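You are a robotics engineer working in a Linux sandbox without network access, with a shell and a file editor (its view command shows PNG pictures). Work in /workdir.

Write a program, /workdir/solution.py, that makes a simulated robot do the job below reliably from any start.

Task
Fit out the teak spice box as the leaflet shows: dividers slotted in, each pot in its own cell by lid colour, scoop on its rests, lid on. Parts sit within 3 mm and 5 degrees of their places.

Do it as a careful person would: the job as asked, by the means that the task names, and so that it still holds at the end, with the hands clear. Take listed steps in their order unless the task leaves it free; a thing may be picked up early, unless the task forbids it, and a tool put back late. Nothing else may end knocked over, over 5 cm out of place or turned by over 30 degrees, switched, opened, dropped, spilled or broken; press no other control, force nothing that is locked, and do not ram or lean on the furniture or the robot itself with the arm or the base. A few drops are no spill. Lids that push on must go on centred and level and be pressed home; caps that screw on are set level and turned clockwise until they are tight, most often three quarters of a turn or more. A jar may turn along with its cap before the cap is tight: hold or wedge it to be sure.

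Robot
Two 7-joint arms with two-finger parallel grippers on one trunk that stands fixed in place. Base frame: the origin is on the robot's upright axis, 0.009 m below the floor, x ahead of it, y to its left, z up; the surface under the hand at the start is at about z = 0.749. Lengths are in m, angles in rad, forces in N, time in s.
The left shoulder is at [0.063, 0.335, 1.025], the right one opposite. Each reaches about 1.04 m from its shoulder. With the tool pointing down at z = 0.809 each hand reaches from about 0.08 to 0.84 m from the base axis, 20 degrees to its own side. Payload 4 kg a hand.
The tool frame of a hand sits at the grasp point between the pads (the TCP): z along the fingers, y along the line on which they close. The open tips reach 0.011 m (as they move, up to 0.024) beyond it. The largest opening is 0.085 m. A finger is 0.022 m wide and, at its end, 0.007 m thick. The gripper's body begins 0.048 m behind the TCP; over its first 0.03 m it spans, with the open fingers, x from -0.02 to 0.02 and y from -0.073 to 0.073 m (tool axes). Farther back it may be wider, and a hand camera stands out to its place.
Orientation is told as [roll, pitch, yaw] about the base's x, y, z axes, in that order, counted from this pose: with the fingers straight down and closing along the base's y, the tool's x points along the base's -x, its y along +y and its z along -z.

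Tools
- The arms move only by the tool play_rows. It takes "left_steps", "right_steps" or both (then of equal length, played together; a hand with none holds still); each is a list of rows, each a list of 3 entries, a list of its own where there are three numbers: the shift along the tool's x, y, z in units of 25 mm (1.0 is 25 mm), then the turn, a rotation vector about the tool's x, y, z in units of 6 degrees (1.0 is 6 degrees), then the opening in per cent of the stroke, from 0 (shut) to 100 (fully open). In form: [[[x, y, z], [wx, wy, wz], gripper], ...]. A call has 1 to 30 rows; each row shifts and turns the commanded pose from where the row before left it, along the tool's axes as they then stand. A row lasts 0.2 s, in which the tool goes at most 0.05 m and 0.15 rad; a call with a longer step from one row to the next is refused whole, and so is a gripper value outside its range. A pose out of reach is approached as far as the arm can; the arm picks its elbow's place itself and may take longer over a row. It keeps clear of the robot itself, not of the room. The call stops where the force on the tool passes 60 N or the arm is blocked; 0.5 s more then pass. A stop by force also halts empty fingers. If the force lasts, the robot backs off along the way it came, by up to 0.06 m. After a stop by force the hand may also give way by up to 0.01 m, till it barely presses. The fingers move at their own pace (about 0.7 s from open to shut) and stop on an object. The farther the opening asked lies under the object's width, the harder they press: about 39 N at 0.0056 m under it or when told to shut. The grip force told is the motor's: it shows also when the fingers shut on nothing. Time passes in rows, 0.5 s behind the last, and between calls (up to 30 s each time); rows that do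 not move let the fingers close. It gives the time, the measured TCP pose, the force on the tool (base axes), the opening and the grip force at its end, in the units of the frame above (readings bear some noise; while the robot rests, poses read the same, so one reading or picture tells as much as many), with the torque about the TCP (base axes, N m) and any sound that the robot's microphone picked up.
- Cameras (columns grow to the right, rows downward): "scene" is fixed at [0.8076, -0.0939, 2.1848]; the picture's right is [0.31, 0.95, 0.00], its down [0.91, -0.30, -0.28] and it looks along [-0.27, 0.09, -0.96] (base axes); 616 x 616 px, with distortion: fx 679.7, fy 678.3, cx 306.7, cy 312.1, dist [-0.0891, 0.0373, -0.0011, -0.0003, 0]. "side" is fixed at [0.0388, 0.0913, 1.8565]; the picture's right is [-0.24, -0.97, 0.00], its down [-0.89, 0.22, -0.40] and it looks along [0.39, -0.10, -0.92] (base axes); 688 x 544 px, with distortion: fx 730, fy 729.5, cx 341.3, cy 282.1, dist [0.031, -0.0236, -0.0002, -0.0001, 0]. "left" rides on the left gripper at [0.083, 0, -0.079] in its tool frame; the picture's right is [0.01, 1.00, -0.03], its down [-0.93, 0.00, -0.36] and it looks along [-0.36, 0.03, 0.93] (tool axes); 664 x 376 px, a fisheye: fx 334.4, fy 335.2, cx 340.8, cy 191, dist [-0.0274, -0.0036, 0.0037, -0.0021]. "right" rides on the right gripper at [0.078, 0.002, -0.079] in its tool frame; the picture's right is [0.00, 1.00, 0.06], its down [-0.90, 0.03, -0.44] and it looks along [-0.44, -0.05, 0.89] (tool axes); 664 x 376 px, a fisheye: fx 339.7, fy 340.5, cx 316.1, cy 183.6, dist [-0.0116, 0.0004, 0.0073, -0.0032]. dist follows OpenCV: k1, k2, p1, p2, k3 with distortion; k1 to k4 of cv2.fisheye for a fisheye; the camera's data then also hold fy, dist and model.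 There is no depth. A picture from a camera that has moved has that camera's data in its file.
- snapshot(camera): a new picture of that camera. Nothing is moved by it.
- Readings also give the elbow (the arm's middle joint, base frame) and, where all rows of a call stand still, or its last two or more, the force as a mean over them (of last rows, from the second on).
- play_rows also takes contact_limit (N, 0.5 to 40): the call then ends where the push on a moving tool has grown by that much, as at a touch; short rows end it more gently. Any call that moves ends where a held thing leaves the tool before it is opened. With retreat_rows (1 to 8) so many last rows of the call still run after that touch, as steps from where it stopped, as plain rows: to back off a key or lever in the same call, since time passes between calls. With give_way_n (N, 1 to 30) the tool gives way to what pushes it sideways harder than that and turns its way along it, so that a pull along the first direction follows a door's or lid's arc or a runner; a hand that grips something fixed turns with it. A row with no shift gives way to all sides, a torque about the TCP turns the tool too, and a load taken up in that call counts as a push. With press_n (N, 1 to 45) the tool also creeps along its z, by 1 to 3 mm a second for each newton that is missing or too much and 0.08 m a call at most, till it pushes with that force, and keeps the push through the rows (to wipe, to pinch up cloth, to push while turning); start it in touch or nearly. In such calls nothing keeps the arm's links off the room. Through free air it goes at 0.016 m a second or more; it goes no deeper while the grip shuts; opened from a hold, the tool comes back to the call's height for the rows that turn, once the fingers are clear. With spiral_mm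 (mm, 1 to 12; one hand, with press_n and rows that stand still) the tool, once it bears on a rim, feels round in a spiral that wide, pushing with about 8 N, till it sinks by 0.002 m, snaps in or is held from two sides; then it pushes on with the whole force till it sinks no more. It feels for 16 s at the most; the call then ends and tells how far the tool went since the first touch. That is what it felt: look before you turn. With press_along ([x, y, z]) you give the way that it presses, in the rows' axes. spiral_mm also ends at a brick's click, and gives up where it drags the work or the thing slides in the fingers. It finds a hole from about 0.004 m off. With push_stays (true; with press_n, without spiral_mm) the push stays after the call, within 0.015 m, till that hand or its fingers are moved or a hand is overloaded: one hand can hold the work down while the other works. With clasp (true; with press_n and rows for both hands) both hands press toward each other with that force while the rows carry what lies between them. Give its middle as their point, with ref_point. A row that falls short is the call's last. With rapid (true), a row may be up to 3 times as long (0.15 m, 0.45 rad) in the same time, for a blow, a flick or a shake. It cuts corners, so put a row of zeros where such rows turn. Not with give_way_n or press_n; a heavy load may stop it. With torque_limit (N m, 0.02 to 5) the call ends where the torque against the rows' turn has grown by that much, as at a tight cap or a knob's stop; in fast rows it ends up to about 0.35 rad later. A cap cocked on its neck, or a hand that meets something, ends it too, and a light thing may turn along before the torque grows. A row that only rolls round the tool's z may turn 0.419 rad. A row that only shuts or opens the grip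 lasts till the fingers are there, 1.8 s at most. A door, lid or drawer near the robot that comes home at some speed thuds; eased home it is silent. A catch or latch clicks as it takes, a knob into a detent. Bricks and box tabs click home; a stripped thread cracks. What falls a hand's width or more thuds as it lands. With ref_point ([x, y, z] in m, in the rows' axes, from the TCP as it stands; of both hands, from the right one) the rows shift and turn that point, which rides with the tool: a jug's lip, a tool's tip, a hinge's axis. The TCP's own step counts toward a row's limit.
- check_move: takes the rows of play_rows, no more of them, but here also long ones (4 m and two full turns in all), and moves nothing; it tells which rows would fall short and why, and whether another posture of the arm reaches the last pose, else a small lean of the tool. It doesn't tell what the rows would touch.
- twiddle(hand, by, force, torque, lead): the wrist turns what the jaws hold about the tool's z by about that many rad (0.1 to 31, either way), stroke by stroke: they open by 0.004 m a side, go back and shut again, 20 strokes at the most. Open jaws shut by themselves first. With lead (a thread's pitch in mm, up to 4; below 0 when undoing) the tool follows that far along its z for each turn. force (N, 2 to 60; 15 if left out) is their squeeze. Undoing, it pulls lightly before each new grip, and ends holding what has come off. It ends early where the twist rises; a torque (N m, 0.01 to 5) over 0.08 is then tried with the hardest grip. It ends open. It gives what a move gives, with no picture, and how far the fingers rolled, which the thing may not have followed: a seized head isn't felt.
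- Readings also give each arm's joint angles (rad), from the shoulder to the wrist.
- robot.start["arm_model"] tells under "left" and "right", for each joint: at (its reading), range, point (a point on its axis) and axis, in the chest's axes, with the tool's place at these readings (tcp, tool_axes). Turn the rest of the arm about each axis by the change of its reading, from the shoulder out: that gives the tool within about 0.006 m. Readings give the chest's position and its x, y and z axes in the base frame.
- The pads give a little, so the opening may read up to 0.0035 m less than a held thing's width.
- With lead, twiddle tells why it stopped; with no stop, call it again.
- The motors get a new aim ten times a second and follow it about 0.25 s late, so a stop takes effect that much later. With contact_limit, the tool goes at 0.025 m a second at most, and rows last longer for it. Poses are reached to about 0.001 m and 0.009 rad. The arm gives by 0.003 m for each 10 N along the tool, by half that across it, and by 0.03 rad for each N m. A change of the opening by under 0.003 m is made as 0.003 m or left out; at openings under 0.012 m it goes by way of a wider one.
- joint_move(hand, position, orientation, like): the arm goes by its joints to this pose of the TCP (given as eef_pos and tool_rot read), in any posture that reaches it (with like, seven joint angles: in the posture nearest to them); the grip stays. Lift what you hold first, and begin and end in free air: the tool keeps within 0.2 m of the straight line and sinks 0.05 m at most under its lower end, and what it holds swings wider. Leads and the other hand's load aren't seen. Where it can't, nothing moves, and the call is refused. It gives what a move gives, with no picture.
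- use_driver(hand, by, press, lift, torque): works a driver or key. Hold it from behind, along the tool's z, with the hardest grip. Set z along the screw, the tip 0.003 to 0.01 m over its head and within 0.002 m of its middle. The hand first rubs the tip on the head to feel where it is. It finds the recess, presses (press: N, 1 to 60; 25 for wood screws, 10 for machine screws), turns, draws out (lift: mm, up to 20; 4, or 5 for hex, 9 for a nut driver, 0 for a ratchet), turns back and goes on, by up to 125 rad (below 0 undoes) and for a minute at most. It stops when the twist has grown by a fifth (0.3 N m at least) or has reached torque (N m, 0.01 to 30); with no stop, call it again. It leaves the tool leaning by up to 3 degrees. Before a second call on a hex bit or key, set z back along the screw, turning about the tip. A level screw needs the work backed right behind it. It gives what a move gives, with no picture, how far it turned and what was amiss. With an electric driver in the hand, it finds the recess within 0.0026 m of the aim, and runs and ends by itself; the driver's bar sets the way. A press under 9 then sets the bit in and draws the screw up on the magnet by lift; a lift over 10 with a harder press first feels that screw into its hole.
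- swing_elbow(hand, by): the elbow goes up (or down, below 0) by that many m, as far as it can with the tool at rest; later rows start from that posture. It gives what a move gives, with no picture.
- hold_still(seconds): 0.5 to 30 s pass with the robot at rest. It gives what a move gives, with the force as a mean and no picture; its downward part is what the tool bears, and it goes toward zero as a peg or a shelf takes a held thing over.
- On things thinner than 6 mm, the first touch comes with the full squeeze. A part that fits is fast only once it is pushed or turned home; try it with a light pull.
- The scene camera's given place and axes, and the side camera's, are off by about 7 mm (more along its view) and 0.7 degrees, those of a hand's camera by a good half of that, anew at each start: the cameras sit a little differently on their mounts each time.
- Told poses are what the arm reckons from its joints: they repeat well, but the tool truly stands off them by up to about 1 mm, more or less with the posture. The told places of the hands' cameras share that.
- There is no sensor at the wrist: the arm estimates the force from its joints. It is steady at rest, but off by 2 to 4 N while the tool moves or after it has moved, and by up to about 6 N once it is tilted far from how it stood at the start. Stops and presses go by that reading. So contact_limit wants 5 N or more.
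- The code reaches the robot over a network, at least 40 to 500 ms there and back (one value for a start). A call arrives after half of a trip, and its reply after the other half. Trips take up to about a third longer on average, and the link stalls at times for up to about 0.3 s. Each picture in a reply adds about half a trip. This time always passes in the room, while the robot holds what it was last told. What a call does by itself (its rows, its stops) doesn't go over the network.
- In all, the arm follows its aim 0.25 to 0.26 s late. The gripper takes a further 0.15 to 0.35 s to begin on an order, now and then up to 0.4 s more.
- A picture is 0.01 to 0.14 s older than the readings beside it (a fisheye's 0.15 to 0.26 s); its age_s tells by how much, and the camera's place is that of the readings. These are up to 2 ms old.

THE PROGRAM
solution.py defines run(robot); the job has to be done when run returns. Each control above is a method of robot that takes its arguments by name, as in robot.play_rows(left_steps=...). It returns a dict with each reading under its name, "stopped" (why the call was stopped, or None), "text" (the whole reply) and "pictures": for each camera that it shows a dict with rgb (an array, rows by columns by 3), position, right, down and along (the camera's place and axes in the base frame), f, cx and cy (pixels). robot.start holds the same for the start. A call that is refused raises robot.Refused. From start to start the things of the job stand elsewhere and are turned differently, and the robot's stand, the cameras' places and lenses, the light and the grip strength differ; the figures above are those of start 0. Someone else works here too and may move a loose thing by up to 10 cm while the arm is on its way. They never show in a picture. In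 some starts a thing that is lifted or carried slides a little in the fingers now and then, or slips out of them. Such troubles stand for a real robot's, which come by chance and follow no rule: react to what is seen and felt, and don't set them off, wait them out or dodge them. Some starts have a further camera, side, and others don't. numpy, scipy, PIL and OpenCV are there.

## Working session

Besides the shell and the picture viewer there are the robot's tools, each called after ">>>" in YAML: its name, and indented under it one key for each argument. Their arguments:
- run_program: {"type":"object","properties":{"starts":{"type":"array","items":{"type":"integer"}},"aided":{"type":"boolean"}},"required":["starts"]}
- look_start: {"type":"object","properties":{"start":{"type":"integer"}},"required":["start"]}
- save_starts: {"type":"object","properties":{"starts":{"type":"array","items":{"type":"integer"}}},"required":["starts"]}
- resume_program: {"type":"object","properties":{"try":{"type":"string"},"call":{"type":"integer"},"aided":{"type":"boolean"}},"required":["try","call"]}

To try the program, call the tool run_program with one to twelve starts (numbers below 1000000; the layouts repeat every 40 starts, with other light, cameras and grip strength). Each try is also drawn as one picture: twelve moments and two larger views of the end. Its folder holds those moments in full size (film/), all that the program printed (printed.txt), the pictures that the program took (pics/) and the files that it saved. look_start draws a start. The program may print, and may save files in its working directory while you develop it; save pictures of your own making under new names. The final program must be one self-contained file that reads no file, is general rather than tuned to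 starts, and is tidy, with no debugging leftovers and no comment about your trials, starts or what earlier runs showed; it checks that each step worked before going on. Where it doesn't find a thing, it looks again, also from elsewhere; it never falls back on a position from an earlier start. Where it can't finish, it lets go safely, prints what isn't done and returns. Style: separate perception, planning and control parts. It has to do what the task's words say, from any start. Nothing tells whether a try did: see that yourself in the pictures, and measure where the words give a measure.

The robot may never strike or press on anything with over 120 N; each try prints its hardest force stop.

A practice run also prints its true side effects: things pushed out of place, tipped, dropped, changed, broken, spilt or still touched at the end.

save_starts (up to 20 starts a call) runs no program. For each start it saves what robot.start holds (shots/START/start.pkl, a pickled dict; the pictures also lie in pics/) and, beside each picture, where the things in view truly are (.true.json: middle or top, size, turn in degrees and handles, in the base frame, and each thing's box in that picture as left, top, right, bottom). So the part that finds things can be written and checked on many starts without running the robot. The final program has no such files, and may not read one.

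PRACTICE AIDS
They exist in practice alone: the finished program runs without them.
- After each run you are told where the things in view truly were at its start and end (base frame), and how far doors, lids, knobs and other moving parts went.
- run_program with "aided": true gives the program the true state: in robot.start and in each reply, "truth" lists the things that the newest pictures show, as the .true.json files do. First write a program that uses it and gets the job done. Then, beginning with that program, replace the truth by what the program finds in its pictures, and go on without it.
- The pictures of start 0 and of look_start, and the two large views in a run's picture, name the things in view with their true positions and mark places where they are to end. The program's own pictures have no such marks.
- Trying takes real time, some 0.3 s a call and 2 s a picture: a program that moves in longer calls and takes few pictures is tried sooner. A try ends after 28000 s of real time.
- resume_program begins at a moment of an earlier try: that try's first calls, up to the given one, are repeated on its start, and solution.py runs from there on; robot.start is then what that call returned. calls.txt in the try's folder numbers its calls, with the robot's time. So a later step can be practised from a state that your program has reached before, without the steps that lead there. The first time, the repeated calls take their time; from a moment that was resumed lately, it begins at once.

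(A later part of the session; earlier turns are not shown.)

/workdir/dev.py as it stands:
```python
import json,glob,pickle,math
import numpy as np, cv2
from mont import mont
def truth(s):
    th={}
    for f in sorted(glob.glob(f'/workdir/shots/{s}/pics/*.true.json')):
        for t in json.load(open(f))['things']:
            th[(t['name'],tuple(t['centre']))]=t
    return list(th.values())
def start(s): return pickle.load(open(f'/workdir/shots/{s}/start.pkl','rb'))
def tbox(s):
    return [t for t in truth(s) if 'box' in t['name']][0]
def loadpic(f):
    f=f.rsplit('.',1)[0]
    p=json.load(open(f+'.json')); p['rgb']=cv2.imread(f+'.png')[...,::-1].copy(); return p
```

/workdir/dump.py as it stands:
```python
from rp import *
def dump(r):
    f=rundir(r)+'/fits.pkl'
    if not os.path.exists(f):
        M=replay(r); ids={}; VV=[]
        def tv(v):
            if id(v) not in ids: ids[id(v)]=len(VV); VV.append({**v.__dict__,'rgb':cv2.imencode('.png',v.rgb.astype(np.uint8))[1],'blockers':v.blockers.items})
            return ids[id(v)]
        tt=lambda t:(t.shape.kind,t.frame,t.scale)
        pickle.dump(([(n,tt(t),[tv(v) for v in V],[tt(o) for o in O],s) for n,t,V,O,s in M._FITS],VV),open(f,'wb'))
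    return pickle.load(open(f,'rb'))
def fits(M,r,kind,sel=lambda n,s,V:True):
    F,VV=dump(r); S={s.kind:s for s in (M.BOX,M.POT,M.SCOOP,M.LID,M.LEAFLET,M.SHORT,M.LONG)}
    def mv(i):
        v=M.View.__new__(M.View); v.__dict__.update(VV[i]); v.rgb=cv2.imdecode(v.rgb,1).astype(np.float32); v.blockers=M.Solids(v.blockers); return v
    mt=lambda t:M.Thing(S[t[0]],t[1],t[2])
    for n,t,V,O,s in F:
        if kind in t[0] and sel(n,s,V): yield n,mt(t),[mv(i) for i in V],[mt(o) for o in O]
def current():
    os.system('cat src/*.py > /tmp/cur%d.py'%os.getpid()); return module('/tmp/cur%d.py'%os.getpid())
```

```bash
cd /workdir && cat src/i*.py devtail.py fake.py tp.py
```

```text
# ======================================================================================
# Control: the job
# ======================================================================================

class Mishap(Exception):
    """A step did not go as planned."""


class Lookout:
    """Takes the pictures, and keeps the scene up to date from them."""

    def __init__(self, robot, hands):
        self.robot, self.hands, self.scene = robot, hands, None

    def snap(self, hand):
        picture = self.robot.snapshot(camera=hand.side)["pictures"][hand.side]
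        blockers = hand.fingers() + hand.partner.fingers() + hand.partner.arm()
        return View(picture, hand.side, blockers, hand.correction)

    @staticmethod
    def aim(hand, target, distance, yaw, pitch):
        """The frame for a look. The yaw (degrees) tells how far the camera stands from ahead toward its arm's side."""
        axes = pointing_down((hand.sign * yaw - 180) * DEG, pitch * DEG)
        return looking(hand.reach, hand.mount, target, distance, axes)

    def look(self, hand, *aim):
        hand.go_empty(self.aim(hand, *aim))
        return self.snap(hand)

    def look_closely(self, hand, part, yaw):
        """A look before a grasp with that yaw. A long part is seen broadside instead, so that both its ends show."""
        if part.shape in (SHORT, LONG, SCOOP):
            easiest = hand.reach.bearing(part.middle) - math.pi
            yaw = easiest + math.remainder(heading(part.frame[:3, 1]) + math.pi / 2 - easiest, math.pi)
        distance = {LONG: 0.23, LID: 0.32}.get(part.shape, 0.21)
        return self.look(hand, part.middle, distance, hand.sign * (yaw / DEG + 180), 8)

    def beside(self, hand, ahead, out):
        return self.scene.box.middle + [ahead, hand.sign * out, 0.02]

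    def is_on_side(self, hand, point, out=0.16):
        return hand.sign * (point - self.scene.box.middle)[1] > out

    def watch(self, worker, frame, load):
        """Stands the other hand where it sees the load that the worker holds at that frame."""
        hand, skeleton = worker.partner, worker.reach.skeleton(frame)
        if worker.is_gripping:
            skeleton = np.vstack([skeleton, worker.skeleton()])
        post = watch_post(hand.reach, hand.mount, hand.frame, load, frame, skeleton, solids_of(self.scene.others()))
        if not hand.is_at(post, 0.03):
            hand.go_empty(post)

    def get_bearings(self):
        """Finds the box and calibrates both cameras on it."""
        middle = np.array([0.55, 0.0, TABLE_GUESS + 0.03])
        for attempt in range(3):
            posts = {hand: self.aim(hand, middle + [0.04 * attempt, 0.13 * hand.sign, 0], 0.45, 60, 12)
                     for hand in self.hands.values()}
            for hand, post in posts.items():
                hand.unwind(post)
                hand.grip(STROKE)
            views = [self.snap(hand) for hand in posts]
            box = find_box(views, middle, 0.42)
            if box is None:
                continue
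            self.scene = Scene(box)
            for hand in reversed(posts):
                hand.reach.fence_by(box)
                hand.partner.park()
                target = self.beside(hand, 0, 0)
                ahead = hand.sign * hand.reach.bearing(target) / DEG
                for distance, yaw, pitch in CALIBRATION_LOOKS:
                    views.append(self.look(hand, target, distance, ahead + yaw, pitch))
            corrections = calibrate(box, views)
            if corrections:
                for side, correction in corrections.items():
                    self.hands[side].correction = correction
                return views
        raise Mishap("the box was not found")

    def read_leaflet(self, views):
        self.scene.find_leaflet(views)
        for side, distance, yaw, pitch in LEAFLET_LOOKS:
            hand, leaflet = self.hands[side], self.scene.leaflet
            hand.partner.park()
            target = leaflet.points((130, -30, 0)) if leaflet else self.scene.box.middle + [0.25, 0, 0.11]
            view = self.look(hand, target, distance, yaw, pitch)
            colours = self.scene.find_leaflet([view]) and self.scene.read_leaflet(view)
            if colours:
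                return colours
        raise Mishap("the leaflet could not be read")

    def survey(self, hand, centre, half, shapes):
        """Looks at an area from several sides: drops the parts that have gone and seeks the missing ones."""
        scene = self.scene
        hand.partner.park()
        views = [self.look(hand, centre + ahead * EX, 0.35, yaw, pitch) for ahead, yaw, pitch in SURVEY_LOOKS]
        if scene.track(scene.box, views, (2.5, 2.5, 0.2)) is False and not scene.seek_box(views):
            print("the box is not where it was")
        for part in list(scene.parts):
            if (np.abs(part.middle - centre)[:2] < half).all() and scene.track(part, views) is False:
                scene.parts.remove(part)
        for fallen in (False, True):
            scene.seek(shapes, views, centre, np.add(half, 0.08), fallen)

    def survey_mats(self):
        for side, shapes in (("right", (LID, SHORT)), ("left", (POT, LONG, SCOOP))):
            self.survey(self.hands[side], self.beside(self.hands[side], -0.05, 0.31), (0.25, 0.22), shapes)

    def search(self, first):
        """Surveys round a point, and then the whole table for as long as a part is missing."""
        box = self.scene.box
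        areas = [first] + [box.middle + [-0.05, out, 0] for out in (0.3, -0.3, 0.0)]
        for centre in areas:
            hand = self.hands["left" if centre[1] > box.middle[1] else "right"]
            self.survey(hand, np.r_[centre[:2], self.scene.table + 0.03], 0.22, KIT)
            if not self.scene.missing():
                return


CALIBRATION_LOOKS = ((0.31, 125, -15), (0.21, 85, 20), (0.36, 30, 30), (0.22, -15, 0), (0.30, -65, -10))
LEAFLET_LOOKS = (("right", 0.34, -150, -20), ("right", 0.38, -120, -10), ("left", 0.36, 110, -10))
SURVEY_LOOKS = ((-0.03, -45, 15), (0.05, 0, 12), (-0.11, 15, 20), (-0.02, 70, 14))


class Handling:
    """One transfer of a part by one hand."""

    def __init__(self, lookout, transfer, grid):
        self.lookout, self.scene, self.transfer, self.grid = lookout, lookout.scene, transfer, grid
        self.hand, self.part = lookout.hands[transfer.side], transfer.part
        self.width, self.origin = grip_width(self.part), self.part.frame
        self.in_hand = self.grasped = inverse(transfer.take.frame) @ self.part.frame

    def is_holding(self):
        return self.hand.opening < self.width and -0.0039 < self.hand.width - self.width < 0.003

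    def check_hold(self, stopped=None):
        self.part.frame = self.hand.frame @ self.in_hand
        if not self.is_holding():
            raise Mishap("it is not between the fingers")
        if stopped:
            raise Mishap(stopped)

    def take(self):
        hand, stance = self.hand, self.transfer.take
        hand.opening = self.width + 2 * stance.gap
        over = backed_off(stance.frame, 0.035)
        if hand.travel(raised(over, 0.035)) or hand.move(over, step=0.02, rest=1) or not hand.is_at(over):
            raise Mishap("the hand does not get there")
        if hand.move(stance.frame, step=0.004, contact_limit=7):
            raise Mishap("the fingers met something on their way down")
        hand.grip(self.width - 0.008)
        self.in_hand = inverse(hand.frame) @ self.part.frame
        self.in_hand[1, 3] -= carry(inverse(hand.frame), stance.frame[:3, 3])[1]
        self.grasped = self.in_hand
        self.check_hold()

    def carry(self):
        """Lifts the part clear of what stands on its way, and takes it over its place."""
        hand, start, goal = self.hand, self.hand.frame, self.transfer.put.frame
        level = self.scene.table + (FLOOR + POT_HEIGHT) * self.part.scale * MM + 0.012
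        skin = self.part.shape.solids.placed(self.in_hand, self.part.scale).skin()
        high = [raised(frame, level - carry(frame, skin)[:, 2].min()) for frame in (start, goal)]
        self.check_hold(hand.move(raised(start, 0.012), step=0.004))
        frames = hand.reach.path(*high, 0.03)
        if hand.easy_stretch(frames) < len(frames):
            high = [raised(frame, 0.04) for frame in high]
        self.check_hold(hand.move(high[0], step=0.03) or hand.travel(high[1], step=0.03))

    def measure(self, proof=0.035):
        """Sees where the box is and how the part lies in the fingers. That it slid has to show by so much support."""
        hand, scene, part = self.hand, self.scene, self.part
        watched = self.lookout.snap(hand.partner)
        views = [self.lookout.snap(hand), watched]
        told, part.frame = watched.frame, hand.frame @ self.in_hand
        blockers = [other for other in scene.others(scene.box) if not (self.grid and other.shape in DIVIDERS)]
        for wide in (1, 4):
            box, watched.frame = scene.landmark(self.grid), told
            plays = [Play([box], (1.5 * wide, 1.5 * wide, 0.7), (0.05, 0.05, 0.4 * wide)), Play([watched], 0.7, 0.1)]
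            if fit([box], views, plays, blockers, 10 + 5 * wide).support(box) > SURE[BOX]:
                break
        else:
            raise Mishap("the box is not seen where it was")
        scene.move_box(box.frame, part)
        found = []
        for doubt, shift, turn, reach in ((0, 0.8, 0.4, 10), (proof, 2.5, 2.5, 20), (proof + 0.01, 9, 10, 44)):
            trial = replace(part, frame=hand.frame @ self.grasped)
            pads = inverse(self.grasped) @ pose((tip_reach(self.width) - 0.008) * EZ)
            grasp = Play([trial], (shift, 0.4, shift), (0.5, turn, 0.4), pivot=pads)
            found.append((fit([trial], views, [grasp], scene.others(part), reach).support(trial) - doubt, doubt, trial))
        support, doubt, trial = max(found, key=lambda item: item[0])
        if support < 0.8 * SURE[part.shape]:
            raise Mishap("it is not seen between the fingers")
        part.frame, self.in_hand = trial.frame, inverse(hand.frame) @ trial.frame
        if doubt:
            self.grasped = self.in_hand

    def seat(self, place):
        """The tool's frame with the part in its place."""
        return nearest_twin(place.frame(self.scene.box), self.part) @ inverse(self.in_hand)

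    def line_up(self, place, proof):
        hand, height = self.hand, place.hover(self.part.scale)
        for _ in range(4):
            goal = raised(self.seat(place), height)
            self.check_hold(hand.move(goal, step=0.02, rest=1))
            if not hand.is_at(goal):
                raise Mishap("the hand does not get there")
            if not hand.partner.faces(self.part.middle):
                self.lookout.watch(hand, goal, self.part)
            self.measure(proof)
            shift, turn = separation(hand.frame, raised(self.seat(place), height))
            if shift < 3 * MM and turn < 2 * DEG:
                return

    def insert(self, place):
        hand, entry = self.hand, place.entry * self.part.scale * MM + 0.004
        for attempt, aside in enumerate((0 * EX, 0 * EX, EX, -EX, EY, -EY)):
            self.line_up(place, 0.0 if attempt == 1 else 0.035)
            seat = pose(1.5 * MM * self.scene.box.frame[:3, :3] @ aside) @ self.seat(place)
            self.check_hold(hand.move(at_height(seat, hand.frame[2, 3] - 0.002)))
            if not hand.move(raised(seat, entry), step=0.005, contact_limit=8):
                hand.play([raised(seat, height) for height in np.arange(entry - MM, -3 * MM, -2 * MM)], contact_limit=8)
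            self.check_hold()
            height = (hand.frame - seat)[2, 3]
            if height < 10 * MM if self.part.shape is POT else height < place.drop + 3.5 * MM and self.is_home(place):
                return
        raise Mishap("it does not go in")

    def is_home(self, place):
        self.measure()
        home = replace(self.part, frame=nearest_twin(place.frame(self.scene.box), self.part))
        return length(self.part.core() - home.core()).max() < place.drop + 2.5 * MM

    def let_go(self, gap):
        if self.part.shape is SCOOP:
            self.hand.move(raised(self.hand.frame, 0.8 * MM))
        if self.part.shape is LID and self.is_holding():
            self.hand.play([self.hand.frame] * 8, press_n=20, press_along=(-self.hand.frame[2, :3]).tolist())
        self.hand.grip(max(self.width + 2 * gap, 0.0125))
        over = backed_off(self.hand.frame, 0.03)
        self.hand.move(over, step=0.01)
        self.hand.move(raised(over, 0.04), rest=1)

    def break_off(self):
        """Ends the transfer safely: a part that is still held goes back to where it was taken."""
        hand, home = self.hand, self.origin @ inverse(self.in_hand)
        if self.is_holding():
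            level = max(hand.frame[2, 3], home[2, 3] + 0.09)
            for frame in (at_height(hand.frame, level), at_height(home, level), raised(home, 0.03)):
                hand.travel(frame, step=0.03)
            hand.move(home, step=0.002, contact_limit=7)
            self.part.frame = hand.frame @ self.in_hand
        self.let_go(self.transfer.take.gap)


class Job:
    ATTEMPTS = 6

    def __init__(self, robot):
        readings = dict(robot.start)
        self.hands = {side: Hand(robot, side, readings) for side in ("right", "left")}
        self.hands["left"].partner, self.hands["right"].partner = self.hands.values()
        self.lookout = Lookout(robot, self.hands)
        self.places = []

    @property
    def scene(self):
        return self.lookout.scene

    def work(self):
        self.places = places(self.lookout.read_leaflet(self.lookout.get_bearings()))
        self.lookout.survey_mats()
        for place in self.places:
            self.fill(place)

    def part_at(self, place):
        return next((part for part in self.scene.parts if place.has(part, self.scene.box)), None)

    def fill(self, place):
        for _ in range(self.ATTEMPTS):
            handling = None
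            try:
                grid = [] if place.shape in DIVIDERS else self.places[:5]
                handling = Handling(self.lookout, self.prepare(place), grid)
                handling.take()
                handling.carry()
                handling.insert(place)
                handling.let_go(handling.transfer.put.gap)
                part, handling = handling.part, None
                views = [self.lookout.snap(hand) for hand in self.hands.values()]
                if not self.scene.track(part, views, (1.5, 1.5, 1.0)) or not self.part_at(place):
                    raise Mishap("it does not sit in its place")
            except Mishap as mishap:
                print(f"{place.title}: {mishap}")
                if handling:
                    handling.break_off()
                self.lookout.search(self.focus.middle)
            if self.part_at(place):
                return
        raise Mishap(f"the {place.title} could not be fitted")

    def plan(self, place, parts):
        goals = twins(raised(place.frame(self.scene.box), place.drop), place.shape)
        best = Transfer(math.inf)
        choices = [(0.0 if self.lookout.is_on_side(hand, part.middle, 0.0) else 1.2, hand, part)
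                   for hand in self.hands.values() for part in parts]
        for crossing, hand, part in sorted(choices, key=lambda choice: choice[0]):
            best = GraspPlanner(self.scene, part, hand.side, hand.reach).improve(best, goals, crossing)
        if best.part is None:
            raise Mishap("there is no way to take it" if parts else "it was not found")
        return best

    def prepare(self, place):
        """Chooses a part for the place, and plans its transfer from a fresh close look."""
        seated = [self.part_at(other) for other in self.places]
        parts = [part for part in self.scene.parts if place.suits(part) and part not in seated]
        self.focus = parts[0] if parts else self.scene.box
        transfer = self.plan(place, parts)
        hand, self.focus = self.hands[transfer.side], transfer.part
        over = raised(transfer.put.frame, place.hover(transfer.part.scale))
        load = replace(transfer.part, frame=over @ inverse(transfer.take.frame) @ transfer.part.frame)
        self.lookout.watch(hand, over, load)
        view = self.lookout.look_closely(hand, transfer.part, hand.reach.split(transfer.take.frame)[0])
        if not self.scene.track(transfer.part, [view]):
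            raise Mishap("it is no longer where it was")
        return self.plan(place, [transfer.part])

    def finish(self):
        if self.scene:
            for hand in self.hands.values():
                hand.park()
        undone = [place.title for place in self.places if not self.part_at(place)] if self.places else ["everything"]
        print("not done: " + ", ".join(undone) if undone else "the spice box is fitted out")


def run(robot):
    job = Job(robot)
    try:
        job.work()
    except Mishap as mishap:
        print(mishap)
    job.finish()


# ---- development only
import pickle, time, traceback
_run, _LOG, _OUT, _STATE = run, [], [], {"n": 0, "t": 0}
np.set_printoptions(precision=2, suppress=True, linewidth=200)
def note(*a): _OUT.append(f"[{_STATE['n']} {_STATE['t']:.0f}s] " + " ".join(str(x) for x in a))
_print = print
def print(*a): note("PRINT", *a); _print(f"[{_STATE['n']}]", *a)
def _d(a, b): return difference(a, b) / np.r_[[MM] * 3, [DEG] * 3]
class _Rec:
    def __init__(self, robot): self.robot, self.start, self.Refused = robot, robot.start, robot.Refused
    def __getattr__(self, name):
        def call(**kw):
            _STATE["n"] += 1
            try: r = getattr(self.robot, name)(**kw)
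            except self.Refused as e:
                _LOG.append((name, kw, str(e))); note("REFUSED", name, e); raise
            c = dict(r); c["pictures"] = {k: {**p, "rgb": cv2.imencode(".png", np.asarray(p["rgb"]))[1]} for k, p in (r.get("pictures") or {}).items()} if not _STATE.get("replay") else {}
            _LOG.append((name, kw, c)); _STATE["t"] = r.get("time_s", _STATE["t"])
            if r.get("stopped"): note("STOP", r["stopped"][:150], [(s, r[s + "_force"]) for s in ("left", "right") if s + "_steps" in kw])
            if "left_elbow" in r: _STATE["elbow"] = max(_STATE.get("elbow", (0, 0)), (r["left_elbow"][1] * (_STATE["n"] > 6), _STATE["n"]))
            for l in r.get("text", "").split("\n"):
                if any(w in l for w in ("leant", "out of reach", "sound", "heard", "thud")): note("TEXT", l[:150])
            return r
        return call
def _wrap(owner, name, after):
    f = getattr(owner, name) if not isinstance(owner, dict) else owner[name]
    def g(*a, **k):
        pre = after(*a, **k); next(pre); r = None
        try:
            r = f(*a, **k); return r
        finally:
            try: pre.send(r)
            except StopIteration: pass
    if isinstance(owner, dict): owner[name] = g
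    else: setattr(owner, name, g)
_FITS = []
def _a(things, views, plays, others=(), reach=12):
    f0 = things[0].frame; m = yield
    _STATE["fit"] = f"{things[0].shape.kind} sup {m.support(things[0]):.2f} " + " ".join(f"{m.support(things[0], v):.2f}/{len(m.found(things[0], v))}" for v in views)
    _FITS.append((_STATE["n"], replace(things[0]), views, [replace(o) for o in others], m.support(things[0]))) if _STATE.get("keep") else None
    if _STATE.get("loud"): note("   fit", _STATE["fit"], "moved", _d(things[0].frame, f0))
_wrap(globals(), "fit", _a)
def _a(box, views):
    r = yield
    note("calibrate", box.frame[:3, 3] / MM, round(heading(box.frame[:3, 0]) / DEG, 2), round(box.scale, 4), _STATE["fit"], r and {k: _d(v, pose()) for k, v in r.items()})
_wrap(globals(), "calibrate", _a)
def _a(colours):
    r = yield
    if len(colours) == 12: note("colours", *r[0], round(r[1]))
_wrap(globals(), "name_colours", _a)
def _a(self, views):
    r = yield
    note("leaflet", r, _STATE["fit"])
_wrap(Scene, "find_leaflet", _a)
def _a(self, thing, views, *a):
    f0 = thing.frame; r = yield
    note("track", thing.label, r, _STATE["fit"], "moved", _d(thing.frame, f0))
_wrap(Scene, "track", _a)
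def _a(self, part, views):
    r = yield
    if r[0] > 0.8 * SURE[part.shape]: part.sup = _STATE["fit"]
_wrap(Scene, "_examine", _a)
def _a(self, part, views):
    yield
    note("add", part.sup, part.middle / MM, "lean", round(lean(part.frame) / DEG, 1), "yaw", round(heading(part.frame[:3, 0]) / DEG, 1), part.colour)
_wrap(Scene, "_add", _a)
def _a(self, *a, **k):
    _STATE["loud"] = 1; yield
    _STATE["loud"] = 0
_wrap(Handling, "measure", _a)
def _a(self):
    t = self.transfer; s = self.hand.reach.split
    note("take", t.side, f"cost {t.cost:.2f} = {t.take.cost:.2f}+{t.put.cost:.2f} gaps {t.take.gap / MM} {t.put.gap / MM} yaw {s(t.take.frame)[0] / DEG:.0f} {s(t.put.frame)[0] / DEG:.0f} tilt {length(s(t.take.frame)[1]) / DEG:.0f} {length(s(t.put.frame)[1]) / DEG:.0f} hold", inverse(self.in_hand)[:3, 3] / MM)
    yield
    note("  width", round(self.hand.width / MM, 1), "of", round(self.width / MM, 1), "err", _d(self.hand.frame, t.take.frame))
_wrap(Handling, "take", _a)
def _a(self, place):
    yield
    note("  inserted", _d(self.hand.frame, self.seat(place)), "force", self.hand.readings[self.hand.side + "_force"], "width", round(self.hand.width / MM, 1))
_wrap(Handling, "insert", _a)
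def _a(self, *goals, **k):
    r = yield
    e = separation(self.frame, goals[-1])
    if not r and (e[0] > 0.0045 or e[1] > 0.02): note("  SHORT", self.side, _d(self.frame, goals[-1]), goals[-1][:3, 3], np.array(self.readings[self.side + "_joint angles"]))
_wrap(Hand, "move", _a)
def _a(self, place):
    note("=====", place.title); yield
    p = self.part_at(place)
    note("  RESULT", place.title, p and _d(p.frame, nearest_twin(place.frame(self.scene.box), p)))
    if _STATE.get("until") == place.title: raise Mishap("dev stop")
_wrap(Job, "fill", _a)
def run(robot):
    t0, c0 = time.time(), time.process_time()
    try: _run(_Rec(robot))
    except Exception: print(traceback.format_exc()[-900:])
    if not _STATE.get("replay"):
        if "truth" in robot.start:
            for c in robot.start["pictures"]:
                if c in ("scene", "side"): _Rec(robot).snapshot(camera=c)
        print("real", round(time.time() - t0), "cpu", round(time.process_time() - c0), "elbow", _STATE.get("elbow"))
        pickle.dump((dict(robot.start), _LOG), open("log.pkl", "wb")); open("notes.txt", "w").write("\n".join(_OUT) + "\n")
"""python fake.py starts...: the whole job on a kinematic stand-in, perception stubbed"""
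from tp import *
class Bot:
    class Refused(Exception): pass
    def __init__(s,n):
        s.start=start(n); s.R={k:Reach(s.start,k) for k in('left','right')}; s.q={k:np.array(s.start[k+'_joint angles']) for k in s.R}
        s.w={k:.085 for k in s.R}; s.t=0; s.n=0; s.notes={}; s.title='start'; s.jm=0; s.job=None; s.held={}
    def fk(s,k): return s.R[k]._forward(s.q[k])
    def flag(s,what,val):
        key=(s.title,what); s.notes[key]=min(s.notes.get(key,(9e9,)),(round(val*1e3),s.n))
    def read(s):
        r={'stopped':None,'time_s':s.t,'text':''}
        for k in s.R:
            f,P,_=s.fk(k); r.update({k+'_eef_pos':f[:3,3],k+'_tool_rot':Rotation.from_matrix(f[:3,:3]@FINGERS_DOWN).as_euler('xyz'),k+'_width':max(s.w[k],s.held.get(k,0)),k+'_joint angles':s.q[k],k+'_elbow':P[3],k+'_force':[0,0,0]})
        return r
    def ik(s,k,f,shares):
        R=s.R[k]
        for sh in shares:
            tool,P,A=s.fk(k); J=np.c_[np.cross(A,tool[:3,3]-P),A].T; d=np.linalg.lstsq(J,difference(f,tool),rcond=1e-3)[0]
            at=np.abs(s.q[k]+sh*d)>R.limits
            if at.any(): d=np.linalg.lstsq(J*~at,difference(f,tool),rcond=2e-2)[0]
            s.q[k]=np.clip(s.q[k]+sh*d/max(1,np.abs(d).max()/.4),-R.limits,R.limits)
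        e=separation(s.fk(k)[0],f)
        if e[0]>.003 or e[1]>.02: s.flag('short'+k[0],-e[0]-e[1]/10)
    def check(s,k):
        sk={a:s.R[a].skeleton(s.fk(a)[0],s.fk(a)[1][3]) for a in s.R}; g=gap_between(*sk.values()); f,P,_=s.fk(k); sc=s.scene
        if g<.135: s.flag('gap',g)
        if k=='left':
            rel=sk[k][:16]-sc.box.middle; d=length(np.maximum(np.c_[rel[:,0]+.25,.48-rel[:,1]],0))[4:].min()
            if d<.075: s.flag('rack',d)
        if P[3][0]<.03: s.flag('elbowback'+k[0],P[3][0])
        pts=carry(f,np.vstack([SKIN,finger_solids(max(s.w[k],s.held.get(k,0))).skin()[::5]]))
        d=sc.leaflet.solids().distance(pts).min()
        if d<.02: s.flag('leaflet'+k[0],d)
        if s.w[k]>.084 and f[2,3]<sc.table+.2:
            d=solids_of(o for o in sc.others() if o is not sc.leaflet).distance(pts).min()
            if d<.008: s.flag('things'+k[0],d)
    def play_rows(s,**kw):
        s.n+=1; s.t+=.7
        for k in s.R:
            f=s.fk(k)[0]
            for i,(a,b,g) in enumerate(kw.get(k+'_steps',[])):
                assert length(a)*.025<=.05 and length(b)*6*DEG<=.15 and 0<=g<=100
                f=f@pose(np.multiply(a,.025),rotation(np.multiply(b,6*DEG))); s.ik(k,f,(.4,1,1)); s.w[k]=g*.00085; s.t+=.2
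                if i%2: s.check(k)
        s.say('rows',kw); return s.read()
    def say(s,what,kw):
        if VERB[0]<=s.n<=VERB[1]: print(s.n,what,*[(k,s.fk(k)[0][:3,3],s.fk(k)[0][:3,2],s.fk(k)[1][3],s.q[k]) for k in s.R if k+'_steps' in kw])
    def joint_move(s,hand,position,orientation,like):
        s.n+=1; q0=s.q[hand]; s.q[hand]=np.clip(like,-s.R[hand].limits,s.R[hand].limits); s.ik(hand,pose(position,tool_axes(orientation)),(1,)*5); q1=s.q[hand]
        for u in np.linspace(0,1,int(np.abs(q1-q0).max()/.15)+2): s.q[hand]=q0+u*(q1-q0); s.check(hand)
        s.t+=1+3.5*np.abs(q1-q0).max(); s.jm+=1
        if np.abs(q1-q0).max()>2 and s.n>4: s.flag('bigjm'+hand[0],-np.abs(q1-q0).max()/100)
        s.say('joint',[hand+'_steps']); return s.read()
VERB=eval(os.environ.get('V','0,0'))
SKIN=WRIST_SOLIDS.skin()[::3]
def setup(n):
    b=Bot(n); sc=b.scene=true_scene(n); B=sc.box; s=B.scale; rng=np.random.default_rng(n)
    sc.leaflet=Thing(LEAFLET,pose(B.frame[:3,3]+[.145+.04*s*rng.random(),rng.uniform(-.07,.05),.005],rotation(-60*DEG*EY)),1.)
    l=max(sc.of_shape(LONG),key=lambda p:p.middle[0]); h=max(sc.of_shape(SHORT),key=lambda p:p.middle[0]); up=lambda p:min(twins(p.frame,LONG),key=lambda f:-f[0,0])
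    sc.parts+=[Thing(SCOOP,up(l)@pose([.04*s,0,.0157*s]),s),Thing(LID,up(h)@pose([.15*s,0,0]),s)]
    j=b.job=Job(b); cols=list(rng.permutation(list(LID_COLOURS)))
    M.Lookout.snap=lambda self,hand:None; M.find_box=lambda *a:B; M.calibrate=lambda *a:{k:pose() for k in b.R}; M.Scene=lambda box:sc
    sc.find_leaflet=sc.track=lambda *a:True; sc.read_leaflet=lambda v:cols; sc.seek=lambda *a:None
    M.Handling.measure=lambda *a:None; M.Handling.is_home=lambda *a:True
    def take(self): b.held[self.hand.side]=self.width; _take(self)
    def fill(self,place):
        b.title=place.title.replace(' divider','').replace(' ','_') if place.shape is not POT else 'pot%d'%(self.places.index(place)-5)
        if any(place.suits(p) for p in sc.parts):
            try: _fill(self,place)
            except Mishap: b.flag('FAIL',0)
    M.Handling.take=take; M.Job.fill=fill; M.Job.ATTEMPTS=1; M.print=lambda *a:b.flag(str(a[0]),0)
    return b,j
_take,_fill=M.Handling.take,M.Job.fill
if __name__=='__main__':
    for n in map(int,sys.argv[1:]):
        t0=time.time(); b,j=setup(n); j.work()
        print(n,b.scene.box.middle[:2],f't{b.t:.0f} jm{b.jm} cpu{time.time()-t0:.0f}',' '.join(f'{k[0]}:{k[1]}{v[0]}@{v[1]}' for k,v in b.notes.items()),flush=True)
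"""plans all transfers on true layouts"""
from dump import *
import time
from dev import truth,start
np.set_printoptions(precision=2,suppress=True,linewidth=200)
M=current(); globals().update({k:v for k,v in M.__dict__.items() if not k.startswith('__')})
def true_scene(n):
    T=truth(n); b=[t for t in T if 'box' in t['name']][0]; s=b['size'][0]/0.28
    sc=Scene(Thing(BOX,pose([*b['centre'][:2],b['foot_top_z'][0]],rotation((b['yaw']+90)*DEG*EZ)),s))
    for t in T:
        sh=POT if 'pot' in t['name'] else SHORT if 'short' in t['name'] else LONG if 'long' in t['name'] else SCOOP if 'scoop' in t['name'] else LID if 'lid' in t['name'] else None
        if sh: sc.parts.append(Thing(sh,pose([*t['centre'][:2],sc.table+MAT+(.0155*s if sh is SCOOP else 0)],rotation((t['yaw']-90)*DEG*EZ)),s))
    for p,c in zip(sc.of_shape(POT),LID_COLOURS): p.label=c
    return sc
class R: pass
def job_for(n):
    r=R(); r.start=start(n); j=Job(r); j.lookout.scene=true_scene(n)
    for h in j.hands.values(): h.reach.fence_by(j.scene.box)
    j.places=places(list(np.random.default_rng(n).permutation(list(LID_COLOURS)))); return j
if __name__=='__main__':
  for n in map(int,sys.argv[1:]):
    j=job_for(n); out=[]; t0=time.time(); done=[]
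    for pl in j.places:
        parts=[p for p in j.scene.parts if pl.suits(p) and p not in done]
        if not parts: continue
        try: t=j.plan(pl,parts)
        except Mishap: out.append(pl.shape.kind[:2]+':NONE'); continue
        h=j.hands[t.side]; t.part.frame=t.put.frame@inverse(t.take.frame)@t.part.frame; done.append(t.part); hv=pl.hover(1); f=raised(t.put.frame,hv); o=h.partner
        w=watch_post(o.reach,o.mount,o.reach.parked(),t.part.middle+hv*EZ,f,h.reach.skeleton(f)); sight=t.part.middle+hv*EZ-carry(w,o.mount[:3,3])
        out.append(f"{pl.shape.kind[:2]}{t.side[0].upper()}{t.cost:.1f}"+(f"[{gap_between(o.reach.skeleton(w),h.reach.skeleton(f))*100:.0f},{o.reach.strain(w):.1f},{length(sight)*100:.0f},{abs(unit(sight)@f[:3,1]):.1f}]" if pl.shape is not POT or len(out)%6==0 else ''))
    print(n,round(time.time()-t0),' '.join(out))
```

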